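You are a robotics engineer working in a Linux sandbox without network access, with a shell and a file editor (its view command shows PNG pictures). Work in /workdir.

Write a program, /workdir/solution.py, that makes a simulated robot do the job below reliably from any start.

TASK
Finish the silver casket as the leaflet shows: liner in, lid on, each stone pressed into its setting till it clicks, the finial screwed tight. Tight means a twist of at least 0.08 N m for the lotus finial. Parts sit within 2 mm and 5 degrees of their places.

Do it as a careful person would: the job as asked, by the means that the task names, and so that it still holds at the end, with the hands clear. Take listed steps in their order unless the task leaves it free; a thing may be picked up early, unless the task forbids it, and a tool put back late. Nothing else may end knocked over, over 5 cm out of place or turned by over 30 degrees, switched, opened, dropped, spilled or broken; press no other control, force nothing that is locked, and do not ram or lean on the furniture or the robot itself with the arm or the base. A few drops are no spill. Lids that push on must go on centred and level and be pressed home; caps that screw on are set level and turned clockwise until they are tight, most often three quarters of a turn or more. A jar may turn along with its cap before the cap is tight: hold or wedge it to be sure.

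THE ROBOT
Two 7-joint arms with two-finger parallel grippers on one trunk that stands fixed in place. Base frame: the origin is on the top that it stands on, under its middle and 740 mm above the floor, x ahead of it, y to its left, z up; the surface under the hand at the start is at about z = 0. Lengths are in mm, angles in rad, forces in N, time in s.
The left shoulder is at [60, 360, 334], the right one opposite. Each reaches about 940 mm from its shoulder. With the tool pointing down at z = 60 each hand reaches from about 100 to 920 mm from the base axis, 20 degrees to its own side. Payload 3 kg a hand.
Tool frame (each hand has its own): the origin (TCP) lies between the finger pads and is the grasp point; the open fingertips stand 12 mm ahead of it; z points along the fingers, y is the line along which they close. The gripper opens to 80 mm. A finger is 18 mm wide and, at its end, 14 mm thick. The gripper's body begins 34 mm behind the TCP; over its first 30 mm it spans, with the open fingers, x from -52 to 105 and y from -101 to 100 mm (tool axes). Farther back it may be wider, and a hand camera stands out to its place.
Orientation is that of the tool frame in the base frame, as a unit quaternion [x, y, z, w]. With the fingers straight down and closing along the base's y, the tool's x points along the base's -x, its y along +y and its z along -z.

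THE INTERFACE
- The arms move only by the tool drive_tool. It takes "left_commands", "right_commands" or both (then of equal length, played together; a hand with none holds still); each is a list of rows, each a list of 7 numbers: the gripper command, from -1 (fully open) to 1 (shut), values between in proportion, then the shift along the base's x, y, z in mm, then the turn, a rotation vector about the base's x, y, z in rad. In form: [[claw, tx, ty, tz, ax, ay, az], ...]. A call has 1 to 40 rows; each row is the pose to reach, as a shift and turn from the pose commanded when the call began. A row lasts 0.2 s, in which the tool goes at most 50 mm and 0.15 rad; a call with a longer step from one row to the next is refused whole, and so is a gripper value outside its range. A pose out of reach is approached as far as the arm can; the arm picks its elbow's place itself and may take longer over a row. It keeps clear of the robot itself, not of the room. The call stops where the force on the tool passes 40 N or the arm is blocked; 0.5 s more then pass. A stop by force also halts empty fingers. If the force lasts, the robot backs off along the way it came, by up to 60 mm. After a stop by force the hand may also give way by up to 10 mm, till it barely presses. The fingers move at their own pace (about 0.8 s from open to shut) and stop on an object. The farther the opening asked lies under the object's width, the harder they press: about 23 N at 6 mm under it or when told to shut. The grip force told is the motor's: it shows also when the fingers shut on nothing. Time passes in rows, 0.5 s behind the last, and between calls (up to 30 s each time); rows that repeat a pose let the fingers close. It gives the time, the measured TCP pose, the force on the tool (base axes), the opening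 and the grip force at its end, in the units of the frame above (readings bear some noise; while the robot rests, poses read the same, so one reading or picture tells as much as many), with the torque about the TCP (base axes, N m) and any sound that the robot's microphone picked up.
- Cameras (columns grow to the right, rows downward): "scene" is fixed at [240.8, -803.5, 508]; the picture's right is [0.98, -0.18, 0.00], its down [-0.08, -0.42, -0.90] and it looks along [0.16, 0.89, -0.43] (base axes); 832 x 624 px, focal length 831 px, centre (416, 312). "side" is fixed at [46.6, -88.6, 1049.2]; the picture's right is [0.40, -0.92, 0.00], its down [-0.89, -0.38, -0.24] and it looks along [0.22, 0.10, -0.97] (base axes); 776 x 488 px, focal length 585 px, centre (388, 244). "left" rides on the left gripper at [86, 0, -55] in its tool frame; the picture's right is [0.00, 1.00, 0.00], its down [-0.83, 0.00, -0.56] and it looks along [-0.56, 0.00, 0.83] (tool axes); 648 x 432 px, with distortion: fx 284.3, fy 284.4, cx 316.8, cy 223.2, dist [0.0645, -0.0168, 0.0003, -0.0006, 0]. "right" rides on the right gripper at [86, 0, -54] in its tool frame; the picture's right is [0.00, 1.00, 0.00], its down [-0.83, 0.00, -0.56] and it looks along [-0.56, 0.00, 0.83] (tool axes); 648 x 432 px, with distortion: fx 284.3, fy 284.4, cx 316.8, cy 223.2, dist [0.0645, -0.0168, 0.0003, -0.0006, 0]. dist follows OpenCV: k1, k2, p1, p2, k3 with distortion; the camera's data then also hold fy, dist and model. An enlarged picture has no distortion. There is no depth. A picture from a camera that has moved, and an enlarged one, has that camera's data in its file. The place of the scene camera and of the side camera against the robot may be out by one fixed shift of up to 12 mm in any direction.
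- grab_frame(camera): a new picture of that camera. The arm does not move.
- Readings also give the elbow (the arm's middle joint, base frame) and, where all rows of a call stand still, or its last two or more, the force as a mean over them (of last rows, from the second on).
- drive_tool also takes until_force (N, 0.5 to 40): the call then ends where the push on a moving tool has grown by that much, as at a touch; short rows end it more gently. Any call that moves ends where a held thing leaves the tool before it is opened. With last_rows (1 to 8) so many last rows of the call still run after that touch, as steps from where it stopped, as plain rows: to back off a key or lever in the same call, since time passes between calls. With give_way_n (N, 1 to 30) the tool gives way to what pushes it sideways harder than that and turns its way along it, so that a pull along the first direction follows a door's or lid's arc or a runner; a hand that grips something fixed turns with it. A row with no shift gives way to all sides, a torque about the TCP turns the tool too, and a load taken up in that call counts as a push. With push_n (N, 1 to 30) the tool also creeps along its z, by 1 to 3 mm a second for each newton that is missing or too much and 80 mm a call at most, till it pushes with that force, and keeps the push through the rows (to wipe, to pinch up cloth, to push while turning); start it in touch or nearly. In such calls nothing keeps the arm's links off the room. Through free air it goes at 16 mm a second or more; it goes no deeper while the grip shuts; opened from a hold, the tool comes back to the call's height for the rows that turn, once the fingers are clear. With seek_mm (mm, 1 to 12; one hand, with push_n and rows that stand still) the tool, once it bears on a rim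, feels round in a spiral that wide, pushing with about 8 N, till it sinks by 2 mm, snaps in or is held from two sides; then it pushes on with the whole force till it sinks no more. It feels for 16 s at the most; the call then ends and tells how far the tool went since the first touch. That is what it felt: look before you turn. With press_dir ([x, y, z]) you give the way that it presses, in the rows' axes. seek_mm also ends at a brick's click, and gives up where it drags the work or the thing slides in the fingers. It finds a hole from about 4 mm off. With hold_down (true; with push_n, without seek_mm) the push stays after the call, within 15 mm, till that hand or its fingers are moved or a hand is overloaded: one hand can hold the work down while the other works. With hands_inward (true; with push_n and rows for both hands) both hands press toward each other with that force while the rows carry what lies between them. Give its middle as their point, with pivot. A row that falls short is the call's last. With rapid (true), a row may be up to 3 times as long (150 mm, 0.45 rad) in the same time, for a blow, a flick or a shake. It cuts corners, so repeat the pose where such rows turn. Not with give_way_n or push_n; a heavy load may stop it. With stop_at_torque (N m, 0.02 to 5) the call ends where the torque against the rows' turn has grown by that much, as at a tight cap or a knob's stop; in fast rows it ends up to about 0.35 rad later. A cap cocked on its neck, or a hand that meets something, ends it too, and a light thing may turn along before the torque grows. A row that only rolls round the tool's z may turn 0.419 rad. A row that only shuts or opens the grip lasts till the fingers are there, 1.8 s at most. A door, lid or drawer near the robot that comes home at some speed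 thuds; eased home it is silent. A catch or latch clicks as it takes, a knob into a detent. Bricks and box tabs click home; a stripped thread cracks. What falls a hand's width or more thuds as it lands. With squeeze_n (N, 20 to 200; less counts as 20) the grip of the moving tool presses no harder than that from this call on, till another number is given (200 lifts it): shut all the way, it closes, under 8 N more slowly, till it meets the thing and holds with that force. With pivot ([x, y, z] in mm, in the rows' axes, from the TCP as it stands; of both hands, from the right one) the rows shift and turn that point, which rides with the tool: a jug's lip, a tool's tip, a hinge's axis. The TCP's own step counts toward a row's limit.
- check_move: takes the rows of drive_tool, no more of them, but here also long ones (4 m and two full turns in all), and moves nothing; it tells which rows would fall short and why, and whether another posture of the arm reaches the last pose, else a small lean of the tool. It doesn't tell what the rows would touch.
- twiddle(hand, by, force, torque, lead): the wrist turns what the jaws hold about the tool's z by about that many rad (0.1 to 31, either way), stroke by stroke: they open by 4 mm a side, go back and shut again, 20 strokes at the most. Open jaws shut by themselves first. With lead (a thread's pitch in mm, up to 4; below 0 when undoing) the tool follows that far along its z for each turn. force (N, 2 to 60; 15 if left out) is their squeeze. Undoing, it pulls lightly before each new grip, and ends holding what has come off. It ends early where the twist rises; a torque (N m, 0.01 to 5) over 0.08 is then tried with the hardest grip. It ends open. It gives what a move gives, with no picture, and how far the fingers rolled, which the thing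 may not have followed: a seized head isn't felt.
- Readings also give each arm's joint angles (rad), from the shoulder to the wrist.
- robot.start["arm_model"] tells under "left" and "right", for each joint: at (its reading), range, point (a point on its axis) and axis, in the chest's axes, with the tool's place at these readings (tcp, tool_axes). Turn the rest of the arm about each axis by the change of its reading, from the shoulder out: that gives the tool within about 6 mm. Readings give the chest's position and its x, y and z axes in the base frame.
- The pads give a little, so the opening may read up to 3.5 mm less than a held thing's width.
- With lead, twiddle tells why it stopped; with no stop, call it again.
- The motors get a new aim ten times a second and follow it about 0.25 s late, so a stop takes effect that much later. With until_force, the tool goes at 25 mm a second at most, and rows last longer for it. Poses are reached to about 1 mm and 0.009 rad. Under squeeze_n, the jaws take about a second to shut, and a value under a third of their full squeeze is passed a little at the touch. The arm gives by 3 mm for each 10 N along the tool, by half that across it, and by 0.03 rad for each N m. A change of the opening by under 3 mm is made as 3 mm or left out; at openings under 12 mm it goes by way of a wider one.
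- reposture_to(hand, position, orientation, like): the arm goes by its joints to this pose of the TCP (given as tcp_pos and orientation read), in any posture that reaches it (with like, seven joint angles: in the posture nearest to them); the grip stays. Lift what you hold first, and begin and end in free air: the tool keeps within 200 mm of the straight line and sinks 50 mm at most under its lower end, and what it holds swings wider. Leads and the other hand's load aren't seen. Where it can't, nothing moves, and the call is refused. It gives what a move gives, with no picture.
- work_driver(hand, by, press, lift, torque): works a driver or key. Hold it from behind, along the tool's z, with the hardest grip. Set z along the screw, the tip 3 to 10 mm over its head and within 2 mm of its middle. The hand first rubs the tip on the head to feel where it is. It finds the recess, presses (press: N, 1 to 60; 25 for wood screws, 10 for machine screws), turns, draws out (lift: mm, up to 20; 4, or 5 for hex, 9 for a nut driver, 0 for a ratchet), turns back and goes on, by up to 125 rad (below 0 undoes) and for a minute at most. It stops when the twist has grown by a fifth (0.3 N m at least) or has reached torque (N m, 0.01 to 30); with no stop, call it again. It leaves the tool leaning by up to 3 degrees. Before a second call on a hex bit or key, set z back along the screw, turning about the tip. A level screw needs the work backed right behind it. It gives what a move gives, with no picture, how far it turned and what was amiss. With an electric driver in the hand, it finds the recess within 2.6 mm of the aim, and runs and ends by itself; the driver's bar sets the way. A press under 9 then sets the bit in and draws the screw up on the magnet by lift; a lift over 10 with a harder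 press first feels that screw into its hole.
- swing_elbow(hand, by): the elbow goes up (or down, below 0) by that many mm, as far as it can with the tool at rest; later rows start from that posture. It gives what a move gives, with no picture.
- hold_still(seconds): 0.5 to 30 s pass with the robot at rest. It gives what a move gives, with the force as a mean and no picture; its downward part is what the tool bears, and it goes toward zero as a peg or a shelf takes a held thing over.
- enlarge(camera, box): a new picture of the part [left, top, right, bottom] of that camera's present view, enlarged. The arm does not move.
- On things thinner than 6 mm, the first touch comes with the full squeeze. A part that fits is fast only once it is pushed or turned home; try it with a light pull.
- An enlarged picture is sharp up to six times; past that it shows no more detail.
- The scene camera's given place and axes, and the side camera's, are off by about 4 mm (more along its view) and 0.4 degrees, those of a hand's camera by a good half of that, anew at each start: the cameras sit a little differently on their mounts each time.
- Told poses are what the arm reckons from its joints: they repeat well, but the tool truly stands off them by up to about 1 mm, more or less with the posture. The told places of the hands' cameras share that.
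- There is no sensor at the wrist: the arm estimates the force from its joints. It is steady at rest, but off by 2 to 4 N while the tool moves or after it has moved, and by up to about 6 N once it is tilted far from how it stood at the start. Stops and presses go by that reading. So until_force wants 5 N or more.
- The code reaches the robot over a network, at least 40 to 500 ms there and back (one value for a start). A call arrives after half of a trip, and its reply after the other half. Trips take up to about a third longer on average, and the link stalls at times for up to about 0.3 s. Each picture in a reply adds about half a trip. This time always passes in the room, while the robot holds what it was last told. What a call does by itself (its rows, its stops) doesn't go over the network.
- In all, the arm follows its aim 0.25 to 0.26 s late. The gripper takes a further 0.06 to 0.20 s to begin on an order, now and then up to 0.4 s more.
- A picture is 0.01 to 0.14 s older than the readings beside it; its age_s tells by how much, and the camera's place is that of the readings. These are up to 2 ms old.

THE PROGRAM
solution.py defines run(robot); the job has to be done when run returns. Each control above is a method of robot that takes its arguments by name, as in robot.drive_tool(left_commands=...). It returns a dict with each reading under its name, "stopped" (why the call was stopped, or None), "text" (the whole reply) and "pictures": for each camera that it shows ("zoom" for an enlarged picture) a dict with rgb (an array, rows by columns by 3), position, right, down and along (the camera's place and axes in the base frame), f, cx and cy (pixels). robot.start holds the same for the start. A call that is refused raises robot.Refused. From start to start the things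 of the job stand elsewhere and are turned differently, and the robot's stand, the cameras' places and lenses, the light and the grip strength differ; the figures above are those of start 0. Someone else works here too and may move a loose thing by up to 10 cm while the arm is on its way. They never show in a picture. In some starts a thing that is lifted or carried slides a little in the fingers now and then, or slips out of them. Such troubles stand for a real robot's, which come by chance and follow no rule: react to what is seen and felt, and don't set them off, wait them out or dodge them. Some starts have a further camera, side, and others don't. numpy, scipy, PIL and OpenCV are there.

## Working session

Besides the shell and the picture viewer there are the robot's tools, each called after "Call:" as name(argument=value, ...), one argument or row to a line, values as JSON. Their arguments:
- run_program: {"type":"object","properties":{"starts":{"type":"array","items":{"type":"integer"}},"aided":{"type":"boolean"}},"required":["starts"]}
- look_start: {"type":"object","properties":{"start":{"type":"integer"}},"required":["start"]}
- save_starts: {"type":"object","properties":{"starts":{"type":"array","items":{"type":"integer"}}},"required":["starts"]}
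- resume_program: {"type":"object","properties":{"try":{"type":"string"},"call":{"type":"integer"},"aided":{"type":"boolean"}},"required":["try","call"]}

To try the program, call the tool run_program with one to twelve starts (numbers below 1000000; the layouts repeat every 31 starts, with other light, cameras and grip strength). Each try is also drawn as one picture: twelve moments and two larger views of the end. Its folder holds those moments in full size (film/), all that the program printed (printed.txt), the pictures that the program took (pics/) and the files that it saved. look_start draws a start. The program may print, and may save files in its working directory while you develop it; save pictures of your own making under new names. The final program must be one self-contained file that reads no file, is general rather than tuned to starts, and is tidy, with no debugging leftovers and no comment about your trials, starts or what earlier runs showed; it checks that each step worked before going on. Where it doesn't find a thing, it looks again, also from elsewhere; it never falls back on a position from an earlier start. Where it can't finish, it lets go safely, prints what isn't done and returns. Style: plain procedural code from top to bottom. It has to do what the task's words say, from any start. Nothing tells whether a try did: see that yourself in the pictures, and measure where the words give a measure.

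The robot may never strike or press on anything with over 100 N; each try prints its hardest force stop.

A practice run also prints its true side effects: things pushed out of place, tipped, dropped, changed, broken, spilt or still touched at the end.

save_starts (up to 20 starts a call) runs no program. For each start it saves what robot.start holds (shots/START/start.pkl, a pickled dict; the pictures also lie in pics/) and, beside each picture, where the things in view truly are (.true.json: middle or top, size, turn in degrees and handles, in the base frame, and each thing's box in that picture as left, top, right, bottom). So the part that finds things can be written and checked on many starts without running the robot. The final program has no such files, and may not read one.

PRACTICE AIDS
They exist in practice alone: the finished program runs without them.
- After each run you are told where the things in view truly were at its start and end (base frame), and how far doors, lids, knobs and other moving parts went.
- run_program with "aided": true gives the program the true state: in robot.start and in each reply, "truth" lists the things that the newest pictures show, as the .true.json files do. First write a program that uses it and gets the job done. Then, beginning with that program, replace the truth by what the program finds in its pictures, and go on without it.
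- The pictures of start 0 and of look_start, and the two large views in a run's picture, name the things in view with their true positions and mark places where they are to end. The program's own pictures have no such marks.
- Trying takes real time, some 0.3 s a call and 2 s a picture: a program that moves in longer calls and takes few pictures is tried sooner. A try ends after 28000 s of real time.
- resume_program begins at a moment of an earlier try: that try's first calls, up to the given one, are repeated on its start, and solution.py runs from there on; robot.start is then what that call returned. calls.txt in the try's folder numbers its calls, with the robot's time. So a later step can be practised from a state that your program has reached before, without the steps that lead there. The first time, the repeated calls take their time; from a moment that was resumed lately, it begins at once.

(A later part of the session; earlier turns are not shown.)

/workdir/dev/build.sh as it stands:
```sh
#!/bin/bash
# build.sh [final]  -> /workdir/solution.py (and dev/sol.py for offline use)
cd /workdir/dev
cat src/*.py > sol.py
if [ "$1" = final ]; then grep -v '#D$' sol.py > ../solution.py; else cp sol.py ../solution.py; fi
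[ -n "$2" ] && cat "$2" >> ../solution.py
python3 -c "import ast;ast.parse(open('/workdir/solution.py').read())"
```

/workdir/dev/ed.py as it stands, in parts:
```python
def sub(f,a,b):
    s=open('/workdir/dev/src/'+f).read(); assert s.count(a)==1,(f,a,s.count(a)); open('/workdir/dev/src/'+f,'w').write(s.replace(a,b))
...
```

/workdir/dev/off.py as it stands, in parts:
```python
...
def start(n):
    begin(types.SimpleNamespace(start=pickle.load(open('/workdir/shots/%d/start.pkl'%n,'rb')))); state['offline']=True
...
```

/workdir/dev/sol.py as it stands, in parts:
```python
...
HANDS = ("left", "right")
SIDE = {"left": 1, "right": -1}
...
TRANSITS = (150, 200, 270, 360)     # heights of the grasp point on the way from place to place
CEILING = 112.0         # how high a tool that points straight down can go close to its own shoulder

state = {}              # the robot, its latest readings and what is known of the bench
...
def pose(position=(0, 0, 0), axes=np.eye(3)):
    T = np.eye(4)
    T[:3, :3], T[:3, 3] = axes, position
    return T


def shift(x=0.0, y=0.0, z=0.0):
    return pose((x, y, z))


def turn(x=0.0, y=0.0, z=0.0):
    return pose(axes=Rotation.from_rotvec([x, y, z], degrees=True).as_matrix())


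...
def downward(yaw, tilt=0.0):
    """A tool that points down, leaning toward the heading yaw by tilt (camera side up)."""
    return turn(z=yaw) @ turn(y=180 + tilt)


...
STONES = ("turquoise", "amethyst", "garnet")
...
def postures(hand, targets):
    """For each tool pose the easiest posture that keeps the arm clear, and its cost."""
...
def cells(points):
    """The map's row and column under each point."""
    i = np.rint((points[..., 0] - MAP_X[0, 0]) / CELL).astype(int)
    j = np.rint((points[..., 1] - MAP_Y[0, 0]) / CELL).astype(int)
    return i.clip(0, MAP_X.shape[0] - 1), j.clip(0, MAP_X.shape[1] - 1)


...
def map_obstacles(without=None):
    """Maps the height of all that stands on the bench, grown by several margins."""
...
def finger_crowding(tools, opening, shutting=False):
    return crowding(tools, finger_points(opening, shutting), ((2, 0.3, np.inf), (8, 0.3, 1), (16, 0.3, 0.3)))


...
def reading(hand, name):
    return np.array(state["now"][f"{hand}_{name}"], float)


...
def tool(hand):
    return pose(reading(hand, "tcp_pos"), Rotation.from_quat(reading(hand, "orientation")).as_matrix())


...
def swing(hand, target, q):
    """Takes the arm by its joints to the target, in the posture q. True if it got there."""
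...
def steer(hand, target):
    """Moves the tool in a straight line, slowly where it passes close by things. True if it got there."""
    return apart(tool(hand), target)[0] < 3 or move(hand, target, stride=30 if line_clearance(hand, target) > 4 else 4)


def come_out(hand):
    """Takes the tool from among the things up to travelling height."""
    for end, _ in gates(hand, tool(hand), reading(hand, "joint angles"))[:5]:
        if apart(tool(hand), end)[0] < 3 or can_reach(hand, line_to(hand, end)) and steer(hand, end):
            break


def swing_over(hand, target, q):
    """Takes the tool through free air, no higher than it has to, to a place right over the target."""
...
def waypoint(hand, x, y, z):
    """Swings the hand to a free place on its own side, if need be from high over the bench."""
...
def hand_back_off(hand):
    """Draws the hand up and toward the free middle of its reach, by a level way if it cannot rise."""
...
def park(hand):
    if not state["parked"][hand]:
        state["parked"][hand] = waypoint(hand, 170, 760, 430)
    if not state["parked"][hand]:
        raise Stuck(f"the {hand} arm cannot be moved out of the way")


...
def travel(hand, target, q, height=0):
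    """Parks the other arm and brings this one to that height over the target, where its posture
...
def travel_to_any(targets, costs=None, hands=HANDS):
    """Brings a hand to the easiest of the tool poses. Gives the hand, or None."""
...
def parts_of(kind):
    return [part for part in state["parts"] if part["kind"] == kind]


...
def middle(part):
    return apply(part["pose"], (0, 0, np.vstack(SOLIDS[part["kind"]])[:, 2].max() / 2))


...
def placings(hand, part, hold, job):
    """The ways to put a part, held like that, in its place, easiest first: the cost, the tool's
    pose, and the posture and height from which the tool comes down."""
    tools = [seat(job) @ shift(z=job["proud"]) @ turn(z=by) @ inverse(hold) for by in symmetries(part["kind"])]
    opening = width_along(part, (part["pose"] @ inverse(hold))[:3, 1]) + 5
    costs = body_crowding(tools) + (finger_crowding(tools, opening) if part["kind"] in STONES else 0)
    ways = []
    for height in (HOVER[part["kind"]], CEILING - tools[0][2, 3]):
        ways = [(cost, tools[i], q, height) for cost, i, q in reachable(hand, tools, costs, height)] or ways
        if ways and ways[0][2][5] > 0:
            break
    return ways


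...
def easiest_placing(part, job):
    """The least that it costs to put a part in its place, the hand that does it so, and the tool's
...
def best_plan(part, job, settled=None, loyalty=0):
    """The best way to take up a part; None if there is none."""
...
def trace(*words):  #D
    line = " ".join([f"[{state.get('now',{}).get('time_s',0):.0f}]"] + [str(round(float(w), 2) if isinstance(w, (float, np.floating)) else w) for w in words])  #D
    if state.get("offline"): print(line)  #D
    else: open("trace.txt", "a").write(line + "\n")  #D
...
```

```bash
cd /workdir/dev/src; cat 80_assemble.py 90_main.py 99_trace.py; cat ../x8.py; cat ../off.py; cat ../tr.sh ../sum.sh ../resume.sh
```

```text
# ---------------------------------------------------------------- putting the parts in their places

def held_pose(hand, part, hold):
    """Where the held part now sits in the hand; None if it has slid too far to be set like that."""
    kind = part["kind"]
    view = view_of(hand, dict(part, pose=tool(hand) @ hold))
    expected = view["tool"] @ hold
    if kind in STONES:
        dump("held", kind, [view], expected, None)  #D
        outline = stone_outline(view, kind, middle(dict(part, pose=expected)))
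        if outline is None:
            return None
        rim = -outline["reach"][COMPASS[:, 1].argmin()]             # the picture shows its base uppermost
        slid = (rim - project(view, corners(part, expected))[:, 1].min()) / magnification(view, expected[:3, 3])
        trace("in hand", kind, "slid", slid)  #D
        return hold if abs(slid) < 1.6 else None
    if kind == "finial":
        T, quality = fit_shape(kind, [view], expected, [1.5, 1.5, 0.1, 0.1, 0.1, 0.1])
        trace("in hand finial", difference(expected, T)[0], quality)  #D
        return hold if quality > 0.25 and apart(T, expected)[0] < 2.2 else None
    T, quality = best_shape(kind, [view], [(expected, [1, 1, 1, 1, 1, 1.5]), (expected, [3, 3, 3, 5, 5, 5])], 0.6)
    good = quality > 0.45 and lean(T) < 7
    trace("in hand", kind, "moved (tool axes)", (inverse(view["tool"]) @ T)[:3, 3] - hold[:3, 3], np.degrees(difference(expected, T)[1]), quality, good)  #D
    return inverse(view["tool"]) @ T if good else None


def aim(hand, part, hold, job):
    """The tool pose that seats the held part."""
    now = tool(hand) @ hold
    goal = shift(*seat(job)[:3, 3]) @ turn(z=heading(seat(job)))
    if part["kind"] in ("garnet", "finial"):
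        goal = shift(*goal[:3, 3]) @ turn(z=heading(now))
    else:
        goal = min((goal @ turn(z=by) for by in symmetries(part["kind"])), key=lambda T: apart(T, now)[1])
    if part["kind"] in CORNERS:
        upright = downward(heading(goal) - heading(now) + heading(tool(hand)) + 180, job["tilt"])
        return shift(*goal[:3, 3] - (upright @ hold)[:3, 3]) @ upright
    return goal @ inverse(hold)


def bring(hand, part, hold, job):
    """Carries the held part over its place and measures both. Gives how it is held there; None if
    it has to be put down again."""
    for _ in range(4):
        ways = placings(hand, part, hold, job)
        if ways and travel(hand, *ways[0][1:]):
            found = look_from_above(hand, job["host"]) or job["host"]["kind"] == "casket"     # that is bolted down
            return held_pose(hand, part, hold) if found else None
    return None


def set_box(hand, part, hold, target, job):
    """Lowers the liner or the lid into the casket and presses it home. True if it then sits in
    its place; if it sticks on the way, the hand keeps it."""
    hover = tool(hand)
    entry = height = 42 if part["kind"] == "liner" else 12
    move(hand, above(target, entry + 4), stride=12)
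    settle(hand, above(target, entry))
    for stride in (1.5, 1, 1):          # the rim may guide it in with a touch or two
        touched = height > 4 and lower(hand, height - 3, stride=stride)
        before, height = height, tool(hand)[2, 3] - target[2, 3]
        trace("box going down", touched, difference(target, tool(hand))[0], reading(hand, "ft_force"))  #D
        if not touched or height > before - 1:
            break
    if height < 5:
        lower(hand, 14, stride=0.6, force=18)
    trace("box down", part["kind"], difference(target, tool(hand))[0], reading(hand, "ft_force"))  #D
    if tool(hand)[2, 3] > target[2, 3] + 3:
        move(hand, hover, stride=6)
        return False
    let_go(by=12)
    part["pose"] = seat(job)
    if part["kind"] == "lid":
        move(hand, hover, stride=25)
        if not look_from_above(hand, part):
            return False
    return np.abs(part["pose"][:3, 3] - seat(job)[:3, 3]).max() < 2.5 and lean(part["pose"]) < 1.5


def clicked():
    return state["heard"].rfind("snap") > state["heard"].rfind("pop")


def press(hand, target):
    """Presses with the shut fingertips, step by step and free of side force, till a click comes."""
    set_opening(hand, 0)
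    move(hand, above(target, 10), stride=8)
    settle(hand, above(target, 7))
    idle = reading(hand, "ft_force")
    nudge(hand, (0, 0, -5), stride=0.8, rest=2)
    for _ in range(20):
        force = reading(hand, "ft_force") - idle
        trace("  press", difference(target, tool(hand))[0], force)  #D
        if clicked() or force[2] > 33 or tool(hand)[2, 3] < target[2, 3] - 3:
            break
        if not nudge(hand, (0.12 * force[0], 0.12 * force[1], -1), stride=0.5, rest=2):
            break
    trace("pressed", clicked(), difference(target, tool(hand))[0], reading(hand, "ft_force") - idle)  #D
    nudge(hand, (0, 0, 33), stride=10)


def feel_in(hand, target):
    """Lowers the held stone into the mouth of its setting, trying round about while it lands on the rim."""
    move(hand, above(target, 10), stride=8)
    for aside in [(0, 0, 0), *oval(1, 1, 0, count=6)[[0, 3, 1, 4, 2, 5], 0], (0, 0, 0)]:
        rise(hand, target[2, 3] + 8)
        settle(hand, shift(*aside) @ above(target, 6), within=0.25)
        idle = reading(hand, "ft_force")
        nudge(hand, (0, 0, -5), stride=0.8, rest=2)
        trace("stone down", aside, difference(target, tool(hand))[0], reading(hand, "ft_force") - idle)  #D
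        if tool(hand)[2, 3] < target[2, 3] + 2.2 or reading(hand, "ft_force")[2] < idle[2] + 3.5:
            break


def set_stone(hand, part, hold, target, job):
    """Stands a stone in the mouth of its setting and presses it home. True if it clicked in;
    otherwise the hand takes it out again."""
    state["heard"] = ""
    feel_in(hand, target)
    let_go(by=6)
    top = seat(job)[:3, 3] + (0, 0, CORNERS[part["kind"]][:, 2].max())
    press(hand, pose(top, target[:3, :3]) @ shift(z=-FINGERTIP))
    if clicked():
        part["pose"] = target @ hold
        return True
    take_up(hand, part, above(target, 1.3), width_along(part, target[:3, 1]) + 8)
    return False


def twist(hand, by):
    """Turns the finial with the fingers. Gives how far they rolled and why they stopped."""
    reply = call("twiddle", hand=hand, by=by, force=15, torque=0.14, lead=PITCH * np.sign(by).item())
    trace("twist", by, reply.get("fingers rolled"), reply["stopped"], tool(hand)[:3, 3], reading(hand, "width"))  #D
    return abs(reply.get("fingers rolled") or 0), reply["stopped"] or ""


def screw_on(hand, part, hold, target, job):
    """Sets the finial on the stud and screws it down. True if it ran down the thread to a tight
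    stop; otherwise the hand takes it off again."""
    move(hand, above(target, 16), stride=8)
    settle(hand, above(target, 11), within=0.25)
    lower(hand, 12, stride=1, force=6)
    trace("finial down", difference(target, tool(hand))[0])  #D
    if tool(hand)[2, 3] < target[2, 3] + 7.6:
        keep()  #D
        turned, rolled, stop = 0, 0, ""
        while turned < 60 and not (stop and rolled < 1.5):      # a true stop comes again at once
            rolled, stop = twist(hand, 12.6)
            turned += max(rolled, 1)
            state["opening"][hand] = float(reading(hand, "width"))
            nudge(hand, (*(target - tool(hand))[:2, 3], 0), stride=2)
        if turned > 22 and "twist" in stop:
            part["pose"], state["held"] = seat(job), None
            nudge(hand, (0, 0, 28), stride=7)
            return True
        for _ in range(3):
            if reading(hand, "grasp_force") < 3:
                twist(hand, -25.0)
        set_opening(hand, 0)
    nudge(hand, (0, 0, 20), stride=4)
    return False


def next_part(kind):
    """The likeliest loose part of that kind; looks over the bench again if none is known."""
    for again in range(3):
        if again:
            survey()
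        loose = [part for part in parts_of(kind) if not part.get("set") and part["score"] > 0]
        if loose:
            return max(loose, key=lambda part: part["score"])
    raise Stuck(f"no loose {kind} is to be seen")


def attempt(part, job):
    """Takes a part up and sets it in its place (True), or on a free spot for a better grip."""
    plan = approach(part, job)
    if plan is None:
        return False
    hand = plan["hand"]
    if not take_up(hand, part, plan["tool"], plan["opening"]):
        state["refused"][hand].append(plan["q"])
        survey()
        return False
    hold = bring(*state["held"], job) if plan["final"] else None
    if hold is not None:
        state["held"] = (hand, part, hold)
        setter = set_stone if part["kind"] in STONES else screw_on if part["kind"] == "finial" else set_box
        if setter(hand, part, hold, aim(hand, part, hold, job), job):
            return True
    if state["held"]:
        job["detours"] += 1
        put_down(job, plan["after"])
    return False


def install(job):
    """Goes on fetching a part of the job's kind until one sits in its place."""
    for _ in range(16):
        part = next_part(job["kind"])
        part["score"] = 2
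        job["ease"], job["setter"], job["tilt"] = easiest_placing(part, job)
        try:
            if attempt(part, job):
                part["set"] = True
                return
        except Slipped:
            trace("slipped")  #D
            survey()
    raise Stuck(f"the {job['kind']} would not go in its place")


# ---------------------------------------------------------------- the job

# Each step: the part, what it goes on, its place there, and how far it stands proud at first.
STEPS = ([("liner", "casket", (0, 0, 16), 0), ("lid", "casket", (0, 0, 46), 0)]
         + [(kind, "lid", (*at, LID_TOP), 1.5) for kind in STONES for at in SETTINGS[kind]]
         + [("finial", "lid", (0, 0, BOSS_TOP), 4)])


def begin(robot):
    start = robot.start
    state.clear()
    state.update(robot=robot, now=start, heard="", parts=[], missing=[], surveys=0, held=None, steps=list(STEPS), random=np.random.default_rng(0),
                 arms=start["arm_model"], chest=np.array(start["chest position"], float),
                 opening={hand: 80.0 for hand in HANDS}, parked={hand: False for hand in HANDS},
                 refused={hand: [] for hand in HANDS})
    state["lens"] = {hand: start["pictures"][hand] for hand in HANDS}
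    state["told mount"] = {hand: inverse(tool(hand)) @ told_camera(state["lens"][hand]) for hand in HANDS}
    state["mount"] = dict(state["told mount"])
    unseen = np.clip(1.5 * (MAP_X - 340), 90, 275) + 900 * (MAP_X > 740)
    state["ground"] = np.maximum(robot_heights(), unseen).astype(np.float32)
    map_obstacles()


def prepare():
    """Calibrates the hand cameras, maps the bench and makes sure of the casket's place."""
    for hand in HANDS:
        hand_back_off(hand)
    for hand in HANDS:
        calibrate(hand)
    for _ in range(4):
        survey()
        for casket in parts_of("casket"):
            if inspect(casket):
                return
            state["missing"].append(("casket", middle(casket)))
            casket["set"] = False
    raise Stuck("the casket is not to be seen")


def assemble():
    while state["steps"]:
        keep()  #D
        kind, host, at, proud = state["steps"][0]
        install(dict(kind=kind, host=parts_of(host)[0], at=at, proud=proud, detours=0))
        state["steps"].pop(0)


def withdraw():
    """Lowers whatever is still held until it rests, lets go and lifts the hands clear."""
    if state["held"]:
        hand, state["held"] = state["held"][0], None
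        for _ in range(6):
            if lower(hand, 80, stride=2.5, force=7):
                break
        set_opening(hand, reading(hand, "width") + 12)
    map_obstacles()
    for hand in HANDS:
        come_out(hand)


def run(robot):
    begin(robot)
    try:
        prepare()
        assemble()
    except (Stuck, robot.Refused) as reason:
        print(f"Stopped: {reason}. Not done:", ", ".join(step[0] for step in state["steps"]))
    withdraw()
np.set_printoptions(precision=2, suppress=True, linewidth=200, legacy="1.25")  #D
def trace(*words):  #D
    line = " ".join([f"[{state.get('now',{}).get('time_s',0):.0f}]"] + [str(round(float(w), 2) if isinstance(w, (float, np.floating)) else w) for w in words])  #D
    if state.get("offline"): print(line)  #D
    else: open("trace.txt", "a").write(line + "\n")  #D
def show(T): return np.r_[T[:3, 3], heading(T), lean(T)]  #D
def check(part):  #D
    near = [t for t in state.get("truth") or [] if part["kind"] in t["name"].split()[-1]]  #D
    if near:  #D
        t = min(near, key=lambda t: np.linalg.norm(t["centre"] - middle(part)))  #D
        trace("   truth err", part["kind"], middle(part) - t["centre"], "yaw", (heading(part["pose"]) - t["yaw"] + 45) % 90 - 45, "tilt", t["tilt"])  #D
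def keep():  #D
    import pickle; pickle.dump({k: v for k, v in state.items() if k not in ("robot", "now", "heights")}, open("state_%02d_%.2f.pkl" % (11 - len(state["steps"]), state["now"]["time_s"]), "wb"))  #D
def dump(tag, kind, views, start, spread):  #D
    if state.get("offline") or state.get("dumped") is views[-1]["rgb"]: return  #D
    import pickle; state["dumped"] = views[-1]["rgb"]; state["dumps"] = state.get("dumps", 0) + 1  #D
    pickle.dump((kind, [{k: v for k, v in view.items() if k != "log"} for view in views], start, spread, state.get("truth")), open("fit_%04d_%03d_%s_%s.pkl" % (state["now"]["time_s"], state["dumps"], tag, kind), "wb"))  #D
def watch(control, reply):  #D
    for hand in HANDS if "left_tcp_pos" in reply else ():  #D
        q = np.array(reply[hand + "_joint angles"]); old = state.setdefault("oldq", {}).get(hand, q)  #D
        if abs(q[2] - old[2]) > .45 or hand not in state["oldq"]: trace("  swivel", hand, control, reading(hand, "tcp_pos"), q); state["oldq"][hand] = q  #D


_bring = bring
def bring(hand, part, hold, job):
    seed = int(abs(state["robot"].start["left_tcp_pos"][0] * 10 + state["robot"].start["right_tcp_pos"][1] * 7))
    step = 11 - len(state["steps"])
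    rng = np.random.default_rng(seed + SEED * 100 + step)
    if step not in DROP: return _bring(hand, part, hold, job)
    DROP.remove(step)
    ways = placings(hand, part, hold, job)
    travel(hand, *ways[0][1:])
    a, r = rng.uniform(0, 6.28), rng.uniform(0, 30)
    T = shift(r * np.cos(a), r * np.sin(a)) @ at_height(tool(hand), max(tool(hand)[2, 3], rng.uniform(90, 150)))
    move(hand, T, rest=2)
    trace("dropping", part["kind"], show(tool(hand) @ hold), r * np.cos(a), r * np.sin(a))
    state["held"] = None
    set_opening(hand, 50)
    survey()
    near = [t for t in state.get("truth") or [] if part["kind"] in t["name"].split()[-1]]
    trace("fell to", part["kind"], [(t["centre"], t["tilt"]) for t in near])
    keep()
    raise Moved()
class Moved(Exception): pass
_attempt = attempt
def attempt(part, job):
    try: return _attempt(part, job)
    except Moved: return False
_rb = read_bench
def read_bench(views, done):
    import pickle
    pickle.dump(([{k: v for k, v in view.items() if k != "log"} for view in views], done), open("survey_%d.pkl" % state["surveys"], "wb"))
    return _rb(views, done)
import sol,pickle,time,types,json,glob,os,re,numpy as np,cv2
from sol import *
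from vis import sheet
def start(n):
    begin(types.SimpleNamespace(start=pickle.load(open('/workdir/shots/%d/start.pkl'%n,'rb')))); state['offline']=True
def pic(f):
    f=os.path.splitext(f)[0]; c=json.load(open(f+'.json')); c['rgb']=cv2.imread(f+'.png')[:,:,::-1].copy(); return c
def view(f,hand,w):
    state['now']=dict(state['now'],**{hand+'_width':w}); return make_view(hand,pic(f))
def surveyed(n,run='013'):
    start(n); fs=[f for f in sorted(glob.glob('/workdir/runs/%s_start%d/pics/*.png'%(run,n))) if '/000_' not in f and 'zoom' not in f]
    return [view(f,'left' if 'left' in f else 'right',8) for f in fs]
def truth(n):
    out={}
    for f in glob.glob('/workdir/shots/%d/pics/*.true.json'%n):
        for t in json.load(open(f))['things']: out[(t['name'],tuple(t['centre']))]=t
    return list(out.values())
SET=[0,1,3,6,10,11,12,14,19,25,28,30]
K4=np.load('/workdir/dev/k004.npy'); K4T=pose(K4[:3],turn(*K4[3:6])[:3,:3])
def pk(f,hand='right',w=None):
    c=pickle.load(open(f,'rb')); state['now']=dict(state['now'],**{hand+'_width':c['reading'][hand+'_width'] if w is None else w}); return make_view(hand,c)
def draw(v,P,col=(0,255,0),im=None):
    im=v['rgb'][:,:,::-1].copy() if im is None else im
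    for u in project(v,P): cv2.circle(im,(int(round(u[0]*8)),int(round(u[1]*8))),8,col,-1,cv2.LINE_AA,3)
    return im
def scene(n):
    f='/tmp/scene%d.pkl'%n; start(n)
    if not os.path.exists(f):
        vs=surveyed(n); found=read_bench(vs,[]); T=truth(n)
        for p in found:
            if sum(o['kind']==p['kind'] for o in state['parts'])<len(SETTINGS.get(p['kind'],'1')): state['parts'].append(p)
        for p in state['parts']:
            t=min(T,key=lambda t:np.hypot(*(t['centre']-middle(p))[:2]))
            if p['kind'] in STONES and p['kind'] in t['name']: p['pose']=shift(*t['centre'])@turn(z=t['yaw'])@turn(y=t['tilt'])@shift(z=-5)
        pickle.dump((state['parts'],state['ground']),open(f,'wb'))
    state['parts'],state['ground']=pickle.load(open(f,'rb'))
    by=lambda k:[p for p in state['parts'] if p['kind']==k]; casket=by('casket')[0]; lid=by('lid')[0]
    return [dict(kind='liner',host=casket,at=(0,0,16),proud=0,p=by('liner')[0]),dict(kind='lid',host=casket,at=(0,0,46),proud=0,p=lid)]+[dict(kind=k,host=lid,at=(*a,10),proud=1.5,p=p) for k in STONES for a,p in zip(SETTINGS[k],by(k))]+[dict(kind='finial',host=lid,at=(0,0,24),proud=4,p=by('finial')[0])]
def fit(f):
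    kind,vs,T,sp,tr=pickle.load(open(f,'rb'))
    for v in vs: v['log']=np.log(cv2.GaussianBlur(np.asarray(v['rgb'],np.float32),(0,0),.8)+12); v['grain']=np.median(np.linalg.norm(np.diff(v['log'],axis=0),axis=2))
    return kind,vs,T,sp,tr
def kept(run,step,k=0):
    n=int(run.split('start')[1]); start(n%31); now=state['now']
    state.update(pickle.load(open(sorted(glob.glob('/workdir/runs/%s/state_%02d_*.pkl'%(run,step)))[k],'rb'))); state['offline']=True; state['now']=dict(now); map_obstacles()
def ideal(n):
    """scene from the truth"""
    start(n); T=truth(n); by=lambda k:[t for t in T if t['name'].endswith(k)]
    def P(kind,t,h): return dict(kind=kind,score=1,pose=shift(*t['centre'])@turn(z=t['yaw'])@turn(y=t['tilt'])@shift(z=-h))
    board=[P('board',t,4) for t in by('board')]
    c=by('silver casket'); casket=P('casket',c[0],32) if c else dict(kind='casket',score=1,pose=shift(*CASK[n],0)@turn(z=-90))
    casket['set']=True
    parts=[casket]+board+[P('liner',t,14) for t in by('liner')]+[P('lid',t,16) for t in by('lid') if 'casket' in t['name']]+[P(k,t,5) for k in STONES for t in by(k)]+[P('finial',t,17) for t in by('finial')]
    g=1.75*(MAP_X-600)
    for t in by('leaflet'):
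        o=(MAP_X-t['centre'][0]+1j*(MAP_Y-t['centre'][1]))*np.exp(-1j*np.radians(t['yaw']+90))
        g=np.maximum(g,1.75*(o.real+96+3)-5*np.maximum(np.abs(o.imag)-225,0))
    g=g.clip(0,272)+900*(MAP_X>690)
    g=np.max([g,np.clip(1.4*(np.abs(MAP_Y-casket['pose'][1,3])-450),0,210),robot_heights()],0)
    for t in by('link rest'):
        m=footprint(apply(shift(*t['centre'])@turn(z=t['yaw']),block(t['size'][0]/2+2,t['size'][1]/2+2,1))).astype(np.uint8); g=np.maximum(g,16*m+27*cv2.erode(m,disc(10)))
    state['ground']=g.astype(np.float32); state['parts']=parts
    by=lambda k:[p for p in parts if p['kind']==k]; lid=(by('lid')+[dict(kind='lid',pose=casket['pose']@shift(z=46))])[0]
    return [dict(kind='liner',host=casket,at=(0,0,16),proud=0,p=p) for p in by('liner')]+[dict(kind='lid',host=casket,at=(0,0,46),proud=0,p=p) for p in by('lid')]+[dict(kind=k,host=lid,at=(*a,10),proud=1.5,p=p) for k in STONES for a,p in zip(SETTINGS[k],by(k))]+[dict(kind='finial',host=lid,at=(0,0,24),proud=4,p=p) for p in by('finial')]
CASK={0: (263, 10), 1: (263, 60), 2: (263, 60), 3: (213, 110), 4: (263, 60), 5: (213, 10), 6: (263, 110), 7: (263, 110), 8: (263, 60), 9: (263, 60), 10: (213, 60), 12: (263, 260), 13: (213, 10), 14: (263, 60), 15: (263, 10), 16: (263, 60), 17: (263, 60), 18: (213, 110), 19: (263, 110), 20: (263, 10), 21: (263, 60), 22: (263, 160), 23: (263, 60), 24: (263, 60), 26: (263, 60), 27: (263, 60), 28: (263, 460), 29: (263, 60), 30: (213, 10),11:(263,60),25:(263,160)}
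def surv(run,k):
    vs,done=pickle.load(open('/workdir/runs/%s/survey_%d.pkl'%(run,k),'rb'))
    for v in vs: v['log']=np.log(cv2.GaussianBlur(np.asarray(v['rgb'],np.float32),(0,0),.8)+12)
    return vs,done
def lastsurv(run): return max(int(f.split('_')[-1][:-4]) for f in glob.glob('/workdir/runs/%s/survey_*.pkl'%run))
#!/bin/bash
# tr.sh RUN from to [width]
awk -F'[][]' -v a=$2 -v b=$3 '$2>=a && $2<=b' /workdir/runs/$1/trace.txt | grep -v "${SKIP:-  press\|survey\|truth err}" | sed 's/  */ /g; s/\[ /[/g; s/ \]/]/g' | sed -E "s/(plans [a-z]+ \[\([^)]*\)).*/\1/" | cut -c1-${4:-150}
#!/bin/bash
# sum.sh RUN : counts of notable trace events
for d in /workdir/runs/$1_start*; do t=$d/trace.txt; [ -f $t ] || continue
echo "$(basename $d) surv $(grep -c '] survey' $t) slip $(grep -c 'slipped' $t) down $(grep -c 'put down' $t) travelfail $(grep -c 'travel failed' $t) noswing $(grep -c 'no clear swing' $t) refused $(grep -c 'swing refused' $t) short $(grep -c 'fell short' $t) pressF $(grep -c 'pressed False' $t) blocked $(grep -c 'blocked\|grip lost' $t) None $(grep -c 'plan.*None' $t) slid>1.6 $(awk '/ slid /{v=$NF<0?-$NF:$NF; if(v>=1.6)n++}END{print n+0}' $t) thud $(grep -c 'thud' $t) pop $(grep -c 'pop' $t) maxpress $(awk '/pressed/{gsub(/[][]/," "); if($NF>m)m=$NF}END{print m}' $t)"
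done
#!/bin/bash
# resume.sh RUN STEP [extra] -> builds solution.py that resumes at the kept state of that step; prints call number
f=$(ls /workdir/runs/$1/state_$(printf %02d $2)_*.pkl | sort -t_ -k4 -n | ${PICK:-head -1}); t=$(basename $f .pkl | cut -d_ -f3)
cat > /tmp/res.py <<F

def run(robot):
    import pickle
    state.clear(); state.update(pickle.load(open("$f", "rb")), robot=robot, now=robot.start)
    if "left_tcp_pos" not in robot.start: call("hold_still", seconds=0.5)
    map_obstacles()
    try:
        resumed()
    except Stuck as reason:
        print("Not done:", reason)
    withdraw()
def resumed(): assemble()
F
[ -n "$3" ] && cat $3 >> /tmp/res.py
/workdir/dev/build.sh dev /tmp/res.py
echo "time $t"; grep -n "" /workdir/runs/$1/calls.txt | python3 -c "
import sys,re
t=$t; L=[l for l in sys.stdin]
for l in L:
    m=re.search(r'(\d+\.\d+) s',l)
    if m and abs(float(m.group(1))-t)<.6: print(l[:110].rstrip())"
```

```bash
cd /workdir/dev; ./build.sh final; for s in 56 57; do echo == $s; tail -n 22 ../runs/045_start$s/trace.txt | sed 's/  */ /g' | cut -c1-220; done
```

```text
== 56
[2936] no clear swing right [ 170. -760. 430.] 360
[2964] survey [('boa', 0.82, 282, -26), ('fin', 0.31, 209, 590)]
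[2964] plan finial [208.94 590.34 10.3 ] ('l', 25.2, False, 260, 20, 20, 44)
[2989] shape finial [182.59 610.57 9.18 34.59 89.72] [0.33, 0.31, 0.37, 0.37, 0.38, 0.45, 0.37, 0.37]
[2989] finial scores [1.67, 1.64, 1.6, 1.59, 1.56, 1.54]
[3042] survey [('boa', 0.81, 282, -26), ('fin', 0.33, 379, 584)]
[3042] plan finial [378.94 584.34 10.3 ] ('l', 20.7, False, 72, -10, -10, 43)
[3063] shape finial [391.57 568.76 8.27 -34.9 90.25] [0.27, 0.28, 0.25, 0.3, 0.27, 0.25, 0.28, 0.25]
[3063] finial scores [1.52, 1.47, 1.44, 1.42, 1.41, 1.39]
[3092] no clear swing right [ 170. -760. 430.] 360
[3122] survey [('boa', 0.83, 282, -26), ('fin', 0.32, 223, 594)]
[3122] plan finial [223. 594. 10.3] ('l', 26.7, False, 90, -20, -20, 44)
[3133] no clear swing left [224. 592.68 150. ] 360
[3142] swivel left reposture_to [223.8 593.3 149.9] [ 1.51 0.14 -2.09 2.76 2.57 -0.3 -1.61]
[3144] swivel left drive_tool [224.5 592.4 61.9] [ 0.76 0.59 -1.05 2.86 2.2 0.19 -0.83]
[3153] shape finial [235.53 604.31 6.84 61.22 90.47] [0.26, 0.08, 0.08, 0.36, 0.32, 0.34, 0.1, 0.09]
[3153] finial scores [1.44, 1.43, 1.43, 1.41, 1.4, 1.39]
[3161] swivel left drive_tool [223.4 593. 150.4] [ 1.59 0.14 -2.14 2.79 2.47 -0.31 -1.49]
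[3164] swivel left drive_tool [224. 593. 240.4] [ 2.04 0.33 -2.76 2.66 2.88 -0.57 -2.1 ]
[3166] no clear swing left [170. 760. 430.] 360
[3167] move fell short left [430. 250. 430.] 440.17 0.19 True
[3168] move fell short left [430. 250. 233.] 387.56 0.71 True
== 57
[2906] plan finial [190.94 -59.66 18.3 ] ('l', 14.4, False, 185, -27, 55, 34)
[2927] shape finial [215.64 -33.08 15.52 96.2 90.4 ] [0.1, 0.16, 0.15, 0.11, 0.15, 0.17, 0.16, 0.22]
[2927] finial scores [1.44, 1.38, 1.36, 1.35, 1.32, 1.31]
[2975] survey [('boa', 0.78, 264, -118), ('fin', 0.33, 127, 500)]
[2975] plan finial [127.06 499.66 10.3 ] None
[3004] no clear swing right [ 170. -760. 430.] 360
[3031] survey [('boa', 0.79, 264, -118), ('fin', 0.27, -19, 502)]
[3031] plan finial [-19.02 501.83 10.3 ] None
[3084] survey [('boa', 0.78, 264, -118), ('fin', 0.29, 271, 500)]
[3084] plan finial [271.06 499.66 10.3 ] ('l', 28.5, False, 260, 30, 30, 44)
[3094] no clear swing left [271.44 496.8 150. ] 360
[3102] swivel left reposture_to [271.7 496.6 150.5] [ 1.54 0.78 -2. 2.94 -2.23 -0.36 0.09]
[3102] cannot reach left [271.44 496.8 15.93] row 2, 3 (row 2: the arm would meet the robot's body; short by 89.0 mm and 0.0 rad; another posture of the arm reaches the
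[3102] travel failed left [271.44 496.8 15.93] [ 1.04 0.27 -1.46 2.94 -2.19 0.21 0.05] [271.44 496.8 150. ]
[3102] plan finial [271.06 499.66 10.3 ] ('l', 28.8, False, 80, -27, -27, 44)
[3112] swivel left drive_tool [272.1 497.8 60.2] [ 0.95 0.32 -1.37 2.89 -2.33 0.12 -2.93]
[3119] shape finial [259.25 484.4 10.38 175.81 90.33] [0.11, 0.11, 0.06, 0.17, 0.1, 0.1, 0.09, 0.09]
[3119] finial scores [1.5, 1.5, 1.49, 1.47, 1.47, 1.47]
[3126] swivel left drive_tool [271.8 497.6 149.4] [ 1.57 0.59 -1.98 2.86 -2.59 -0.29 -2.66]
[3129] no clear swing left [170. 760. 430.] 360
[3131] move fell short left [430. 250. 430.] 349.56 0.16 True
[3132] move fell short left [430. 250. 231.] 283.79 0.6 True
```

```bash
cd /workdir/dev; for s in 49 54 56 57; do echo == $s; grep -n "dropping\|fell to" ../runs/045_start$s/trace.txt | sed 's/  */ /g' | cut -c1-250; done
```

```text
== 49
99:[643] dropping turquoise [202.84 100.1 104.25 -90. 0.23] -7.6 19.31
103:[701] fell to turquoise [([212.0, 141.0, 62.0], 0), ([178.0, -11.0, 6.0], 0)]
196:[1226] dropping amethyst [ 243.1 107.95 116.67 -179.77 0.21] 4.66 -3.38
198:[1271] fell to amethyst [([243.0, 108.0, 64.0], 0), ([184.0, 111.0, 61.0], 0)]
296:[1859] dropping garnet [245.44 146.58 129.27 -89.82 0.12] 6.17 -10.02
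298:[1904] fell to garnet [([301.0, -64.0, 13.0], 0), ([453.0, -112.0, 6.0], 90), ([183.0, 157.0, 61.0], 0), ([226.0, -125.0, 13.0], 0)]
431:[3189] dropping garnet [249.11 52.02 102.9 15.09 0.39] 7.3 -11.67
434:[3250] fell to garnet [([228.0, 20.0, 5.0], 173), ([241.0, 156.0, 61.0], 0), ([183.0, 156.0, 61.0], 0), ([183.0, 64.0, 61.0], 0)]
496:[3619] dropping finial [208.26 112.69 120.14 29.89 0.44] -5.38 1.94
498:[3664] fell to finial [([186.0, 135.0, 66.0], 90)]
== 54
81:[454] dropping turquoise [251.41 6.56 132.84 89.84 0.54] -9.38 -20.12
84:[503] fell to turquoise [([248.0, -104.0, 14.0], 0), ([263.0, 90.0, 62.0], 0)]
169:[913] dropping amethyst [292.22 39.3 124.59 -90.23 0.28] -1.07 -17.93
171:[953] fell to amethyst [([291.0, 39.0, 61.0], 0), ([234.0, 59.0, 61.0], 0)]
233:[1242] dropping garnet [ 274.5 100.91 101.71 -164.53 0.13] -16.33 -3.75
236:[1288] fell to garnet [([234.0, 105.0, 61.0], 0), ([401.0, -32.0, 5.0], 0), ([284.0, 74.0, 62.0], 90), ([375.0, 24.0, 5.0], 0)]
== 56
71:[430] dropping turquoise [247.1 104.53 102.65 -90. 0.24] -17.58 -22.56
74:[481] fell to turquoise [([264.0, 191.0, 62.0], 0), ([309.0, 64.0, 8.0], 96)]
172:[1083] dropping amethyst [298.53 162.44 108.73 89.77 0.21] 3.64 4.38
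175:[1135] fell to amethyst [([235.0, 160.0, 61.0], 0), ([404.0, 230.0, 5.0], 0)]
234:[1428] dropping garnet [307.61 220.78 110.67 -75.04 0.18] 12.75 17.01
236:[1469] fell to garnet [([235.0, 205.0, 61.0], 0), ([150.0, 130.0, 5.0], 0), ([354.0, 80.0, 5.0], 0), ([472.0, 347.0, 6.0], 94)]
302:[1819] dropping garnet [302.94 132.05 119.15 60.06 0.31] 9.8 21.18
306:[1870] fell to garnet [([235.0, 205.0, 61.0], 0), ([462.0, 293.0, 6.0], 94), ([235.0, 113.0, 61.0], 0), ([293.0, 205.0, 61.0], 0)]
401:[2617] dropping finial [249.16 170.73 119.3 135.15 0.3 ] -16.35 13.31
404:[2670] fell to finial [([249.0, 171.0, 70.0], 69)]
== 57
94:[583] dropping turquoise [267.24 44.57 112.15 -89.84 0.14] 5.21 14.29
96:[626] fell to turquoise [([289.0, 32.0, 61.0], 176), ([264.0, 92.0, 62.0], 0)]
175:[1008] dropping amethyst [272.51 50.04 117.91 -0.34 0.68] -19.29 -11.76
178:[1055] fell to amethyst [([235.0, 61.0, 61.0], 0), ([284.0, -28.0, 5.0], 180)]
255:[1514] dropping garnet [316.41 120.5 120.49 -0.29 0.64] 23.54 12.48
258:[1556] fell to garnet [([235.0, 107.0, 61.0], 0), ([433.0, 323.0, 6.0], 90), ([263.0, -139.0, 13.0], 0), ([375.0, 123.0, 5.0], 0)]
324:[1896] dropping garnet [295.55 -12.29 102.44 -30.15 0.29] 3.01 -27.04
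328:[1947] fell to garnet [([234.0, 107.0, 61.0], 0), ([292.0, 107.0, 61.0], 0), ([373.0, -265.0, 6.0], 90), ([234.0, 15.0, 61.0], 0)]
389:[2243] dropping finial [ 257.36 76.3 117.79 -119.92 0.18] -8.26 16.46
391:[2285] fell to finial [([257.0, 43.0, 73.0], 56)]
```

```bash
cd /workdir/dev; SKIP='  press\|truth errX' ./tr.sh 045_start49 3660 4300 200 | head -50; echo; SKIP='  press\|truth errX' ./tr.sh 045_start54 1285 1700 200 | head -40
```

```text
[3664] survey [('boa', 0.75, 290, -62), ('fin', 0.37, 79, 552)]
[3664] fell to finial [([186.0, 135.0, 66.0], 90)]
[3664] plan finial [79.06 551.66 10.3] None
[3699] no clear swing right [170. -760. 430.] 360
[3731] survey [('boa', 0.76, 288, -62), ('fin', 0.34, 353, 6)]
[3731] plan finial [353.06 6.34 18.3] ('r', 11.3, False, 355, -27, 55, 34)
[3739] no clear swing right [351.06 6.26 150.] 360
[3747] swivel right reposture_to [351.5 6.4 150.1] [2.44 0.47 -1.37 2.65 0.08 0.22 1.15]
[3758] shape finial [368.87 6.68 18.44 -153.73 89.86] [0.24, 0.26, 0.26, 0.22, 0.3, 0.24, 0.26, 0.31]
[3758] finial scores [1.76, 1.74, 1.72, 1.7, 1.7, 1.66]
[3770] swivel right reposture_to [412.9 -330.1 277.8] [0.12 -0.15 -0.05 2.35 0.03 1.51 0.06]
[3808] survey [('boa', 0.75, 290, -62), ('fin', 0.43, 305, -250)]
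[3808] plan finial [305.06 -250.34 10.3] ('r', 30.7, False, 87, 55, 55, 45)
[3833] shape finial [295.41 -265.16 5.53 -154.33 90.3] [0.26, 0.27, 0.24, 0.28, 0.49, 0.15, 0.39, 0.42]
[3833] finial scores [1.71, 1.62, 1.6, 1.59, 1.58, 1.56]
[3861] no clear swing right [170. -760. 430.] 360
[3892] survey [('boa', 0.76, 288, -62), ('fin', 0.34, 177, 32)]
[3892] plan finial [176.98 31.83 10.3] None
[3907] posture differs [0.78 -0.01 0.32 2.58 0.33 1.04 0.35] [1.1 -0.01 0.01 2.58 0.32 1.04 0.35]
[3915] shape finial [165.2 63.88 9.46 -53.89 89.88] [0.5, 0.58, 0.43, 0.4, 0.38, 0.29, 0.37, 0.6]
[3915] finial scores [0.67, 0.64, 0.64, 0.63, 0.62, 0.62]
[3915] truth err finial [-20.01 -88.1 -56.51] yaw -7.89 tilt 90
[3915] plan finial [165.99 46.9 9.49] None
[3949] swing refused left [221.36 153.01 277.87] [0.95 -0.44 0. 2.63 -0.05 1.52 -0.08] it found no way there; nothing moved
[3977] survey [('boa', 0.74, 290, -62), ('fin', 0.44, 322, -305)]
[3977] plan finial [322.17 -305.02 10.3] ('l', 23.2, False, 305, -10, -10, 41)
[3984] no clear swing left [321.35 -305.08 150.] 360
[4003] shape finial [317.71 -288.28 9.65 -91.48 89.65] [0.28, 0.17, 0.21, 0.25, 0.22, 0.31, 0.23, 0.17]
[4003] finial scores [1.9, 1.9, 1.86, 1.85, 1.85, 1.79]
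[4013] no clear swing left [170. 760. 430.] 360
[4018] swivel left drive_tool [430.1 249.6 430.2] [0.71 -0.69 -0.38 2.45 -0.15 1.2 -0.52]
[4044] no clear swing right [170. -760. 430.] 360
[4075] survey [('boa', 0.75, 288, -62), ('fin', 0.33, -11, 560)]
[4075] plan finial [-10.94 559.66 10.3] None
[4099] swivel left drive_tool [-10.2 500.2 130.1] [-2.82 -1.51 1.59 3.03 1.1 1.72 -1.16]
[4102] shape finial [3.75 574.04 8.66 126.86 90.47] [0.44, 0.41, 0.35, 0.41, 0.39, 0.33, 0.32, 0.27]
[4102] finial scores [1.79, 1.7, 1.68, 1.61, 1.61, 1.54]
[4114] swivel left reposture_to [170.4 759.8 430.3] [-1.26 -0.46 -0.04 2.28 -0.01 1.32 0.01]
[4155] survey [('boa', 0.74, 290, -62), ('fin', 0.36, 233, 8)]
[4155] plan finial [232.98 8.17 18.3] ('l', 19.1, False, 355, 55, -33, 80)
[4178] shape finial [229.86 19.07 16.66 179.51 90.85] [0.29, 0.33, 0.33, 0.32, 0.34, 0.31, 0.42, 0.33]
[4178] finial scores [1.65, 1.61, 1.6, 1.57, 1.57, 1.57]
[4211] no clear swing right [170. -760. 430.] 360
[4244] survey [('boa', 0.76, 288, -62), ('fin', 0.33, 356, -121)]
[4244] plan finial [356.34 -121.06 18.3] ('l', 8.9, False, 250, -20, 55, 31)
[4267] shape finial [355.13 -91.25 15.72 5.25 89.96] [0.11, 0.19, 0.15, 0.15, 0.13, 0.25, 0.12, 0.19]
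[4267] finial scores [1.46, 1.45, 1.43, 1.41, 1.37, 1.36]

[1288] survey [('fin', 0.8, 163, -54), ('boa', 0.8, 282, -126), ('gar', 0.61, 284, 74), ('gar', 0.58, 400, -34), ('gar', 0.56, 374, 24)]
[1288] fell to garnet [([234.0, 105.0, 61.0], 0), ([401.0, -32.0, 5.0], 0), ([284.0, 74.0, 62.0], 90), ([375.0, 24.0, 5.0], 0)]
[1288] plan garnet [284. 74. 60.76] None
[1313] stone garnet [278.73 74.22 60.99 -120.9 90.55] [(0, -6, 0.59), (173, -16, 0.54), (91, 27, 0.9), (91, 20, 0.92), (167, -25, 0.56)]
[1313] truth err garnet [-0.28 0.42 -1.06] yaw -33.9 tilt 90
[1313] plan garnet [283.72 74.42 60.94] None
[1313] plan garnet [400. -34. 5.] ('r', 1.1, True, 30, 0, 0, 22)
[1343] stone garnet [401.33 -32.13 -0.33 169.59 0.34] [(0, 26, 0.98), (178, 19, 0.9), (94, -6, 0.71), (0, 14, 0.98), (178, 9, 0.9)]
[1343] truth err garnet [0.36 -0.14 -0.33] yaw -33.41 tilt 0
[1343] plan garnet [401.36 -32.14 4.67] ('r', 0.4, True, 30, 0, 0, 22)
[1359] gripped garnet width 10.6 off [0.05 0.13 -0.14]
[1369] shape lid [262.83 59.06 45.88 90.38 0.2] [0.92]
[1369] truth err lid [-0.14 0.11 -0.12] yaw -0.62 tilt 0
[1369] in hand garnet slid 0.41
[1380] stone down (0, 0, 0) [0.13 0.34 1.48] [-0.1 -0.2 0.5]
[1401] !! drive_tool snap 
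[1401] pressed True [0.26 0.42 0.52] [-0.2 -1.5 11.7]
[1402] plan garnet [374. 24. 5.] ('r', 0.4, True, 180, 0, 0, 22)
[1417] stone garnet [374.94 22.67 -0.51 104.34 0.14] [(0, 25, 1.0), (178, 16, 0.89), (89, -3, 0.76), (1, 13, 1.0), (178, 6, 0.89)]
[1417] truth err garnet [-0.06 -1.34 -0.51] yaw -5.66 tilt 0
[1417] plan garnet [374.94 22.66 4.49] ('r', 0.4, True, 180, 0, 0, 22)
[1428] gripped garnet width 10.3 off [0.16 -0.26 -0.08]
[1438] shape lid [264. 57.93 45.68 90.45 0.33] [0.89]
[1438] truth err lid [0.93 -2. -0.32] yaw -0.55 tilt 0
[1438] in hand garnet slid 0.29
[1449] stone down (0, 0, 0) [0.21 0.33 1.44] [-1.1 3.4 -0.7]
[1471] !! drive_tool snap 
[1471] pressed True [0.58 0.55 0.14] [0.4 0. 12.4]
[1511] survey [('fin', 0.81, 163, -52), ('boa', 0.78, 282, -126), ('gar', 0.49, 282, 74)]
[1511] plan garnet [282. 74. 61.09] None
[1534] stone garnet [278.74 74. 61.05 -91.17 90.71] [(0, -5, 0.58), (173, -11, 0.59), (91, 29, 0.92), (91, 20, 0.92), (167, -25, 0.55)]
[1534] truth err garnet [-0.26 0.21 -1.01] yaw -4.17 tilt 90
[1534] plan garnet [283.74 74.21 60.99] None
[1564] no clear swing right [170. -760. 430.] 360
[1591] survey [('fin', 0.82, 163, -54), ('boa', 0.8, 282, -126), ('gar', 0.6, 284, 74)]
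[1591] plan garnet [284. 74. 61.09] None
[1616] stone garnet [278.67 74.12 61.07 105.02 90.55] [(1, -7, 0.56), (174, -16, 0.54), (91, 28, 0.92), (91, 19, 0.91), (165, -26, 0.54)]
[1616] truth err garnet [-0.33 0.33 -0.97] yaw 12.02 tilt 90
[1616] plan garnet [283.67 74.33 61.03] None
[1667] survey [('fin', 0.8, 163, -52), ('boa', 0.79, 282, -126), ('gar', 0.54, 282, 74)]
```

```bash
cd /workdir/dev; cp -r src src_bak12; cat ed.py; cat > _a.py <<'E'
from ed import *
sub('60_plan','''(finger_crowding(tools, opening) if part["kind"] in STONES else 0)''','''(finger_crowding(shift(z=1) @ tools, opening) if part["kind"] in STONES else 0)''')
sub('30_move','''    come_out(hand)
    way = target, q
''','''    come_out(hand)
    state["gate"], way = tool(hand), (target, q)
''')
sub('30_move','''    hand_back_off(hand)
    level = pose(tool(hand)[:3, 3], downward(0)[:3, :3])
    return tool(hand)[2, 3] > 400 and swing(hand, level, postures(hand, [level])[0][0]) and swing_over(hand, target, q)
''','''    hand_back_off(hand)
    if tool(hand)[2, 3] < 400:          # it is caught under its shoulder, where it was freer lower down
        steer(hand, state["gate"])
        return False
    level = pose(tool(hand)[:3, 3], downward(0)[:3, :3])
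    return swing(hand, level, postures(hand, [level])[0][0]) and swing_over(hand, target, q)
''')
sub('30_move','''        state["parked"][hand] = waypoint(hand, 170, 760, 430)
''','''        state["parked"][hand] = (waypoint(hand, *PARKING)
                                 or any(waypoint(hand, 400, 150, z) for z in (170, 400)) and waypoint(hand, *PARKING))
''')
sub('00_head','''CEILING = 112.0 ''','''PARKING = (170, 760, 430)           # where the idle hand waits, on its own side
CEILING = 112.0 ''')
E
python3 _a.py; ./build.sh dev; grep -n "PARKING" sol.py
cat > x9.py <<'E'


def assemble():
    seed = int(abs(state["robot"].start["left_tcp_pos"][0] * 10 + state["robot"].start["right_tcp_pos"][1] * 7))
    rng = np.random.default_rng(seed)
    job = dict(kind="garnet", host=parts_of("casket")[0], at=(46, 29, 56), proud=1.5, detours=0)
    spots = [(223, 594), (271, 500)] * 1
    while len(spots) < 14:
        a, r, s = rng.uniform(-2.2, 2.2), rng.uniform(130, 300), rng.choice([-1, 1])
        p = np.array([60 + r * np.cos(a), s * 360 + r * np.sin(a), 0])
        map_obstacles()
        if state["heights"][8][cells(p)] < 1 and p[0] > -40: spots.append(p[:2])
    for x, y in spots:
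        kind = rng.choice(["finial", "garnet"])
        part = dict(kind=str(kind), score=1, pose=shift(x, y, 10.3) @ turn(z=rng.uniform(0, 360)) @ shift(x=-16) @ turn(y=90) if kind == "finial" else shift(x, y, 0))
        job.update(kind=str(kind), at=(0, 0, 70) if kind == "finial" else (46, 29, 56))
        state["refused"] = {hand: [] for hand in HANDS}
        job["ease"], job["setter"], job["tilt"] = easiest_placing(part, job)
        hand = None
        for _ in range(3):
            plan = best_plan(part, job)
            if plan is None:
                targets = [shift(*middle(part)) @ shift(z=height) @ downward(yaw, tilt) for yaw in range(0, 360, 30) for tilt in (0, 30) for height in (70, 120)]
                hand = travel_to_any(targets, costs=[T[2, 3] / 40 for T in targets])
                break
            if travel(plan["hand"], plan["tool"], plan["q"], 45):
                hand = plan["hand"]
                break
        trace("SPOT", kind, round(x), round(y), plan and round(plan["cost"]), hand, hand and reading(hand, "joint angles"))
        if hand:
            if rng.uniform() < .5:
                try: park(hand); trace("PARKED")
                except Stuck: trace("PARK FAILED", reading(hand, "tcp_pos"), reading(hand, "joint angles")); raise
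            else:
                h = travel_to_any([shift(370, 150 * SIDE[hand], 370) @ downward(yaw, 33) @ shift(-86, 0, 54) for yaw in range(0, 360, 30)], hands=[hand])
                trace("VIEW", h)
E
./build.sh dev x9.py
```

```text
def sub(f,a,b):
    s=open('/workdir/dev/src/'+f).read(); assert s.count(a)==1,(f,a,s.count(a)); open('/workdir/dev/src/'+f,'w').write(s.replace(a,b))
def redef(f,name,new):
    """replace top-level def name by new text"""
    import re
    s=open('/workdir/dev/src/'+f).read()
    m=re.search(r'^def %s\(.*?(?=^\S|\Z)'%name,s[:],re.S|re.M) if False else None
    i=s.index('\ndef %s('%name)+1 if ('\ndef %s('%name) in s else None
    assert i is not None,(f,name)
    m=re.search(r'\n\n\n(?=\S)|\n*\Z',s[i:]); j=i+m.start()
    new=new.strip('\n')
    out=s[:i]+new+s[j:] if new else s[:i]+s[j:].lstrip('\n')
    open('/workdir/dev/src/'+f,'w').write(out)Traceback (most recent call last):
  File "/workdir/dev/_a.py", line 2, in <module>
    sub('60_plan','''(finger_crowding(tools, opening) if part["kind"] in STONES else 0)''','''(finger_crowding(shift(z=1) @ tools, opening) if part["kind"] in STONES else 0)''')
    ~~~^^^^^^^^^^^^^^^^^^^^^^^^^^^^^^^^^^^^^^^^^^^^^^^^^^^^^^^^^^^^^^^^^^^^^^^^^^^^^^^^^^^^^^^^^^^^^^^^^^^^^^^^^^^^^^^^^^^^^^^^^^^^^^^^^^^^^^^^^^^^^^^^^^^^^^^^^^^^^^^^^^^^^^^^^^
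  File "/workdir/dev/ed.py", line 2, in sub
    s=open('/workdir/dev/src/'+f).read(); assert s.count(a)==1,(f,a,s.count(a)); open('/workdir/dev/src/'+f,'w').write(s.replace(a,b))
      ~~~~^^^^^^^^^^^^^^^^^^^^^^^
FileNotFoundError: [Errno 2] No such file or directory: '/workdir/dev/src/60_plan'
```

```bash
cd /workdir/dev; sed -i -E "s/sub\('([0-9]+_[a-z]+)'/sub('\1.py'/" _a.py; python3 _a.py; ./build.sh dev x9.py; grep -n "PARKING" sol.py
```

```text
15:PARKING = (170, 760, 430)           # where the idle hand waits, on its own side
579:        state["parked"][hand] = (waypoint(hand, *PARKING)
580:                                 or any(waypoint(hand, 400, 150, z) for z in (170, 400)) and waypoint(hand, *PARKING))
```

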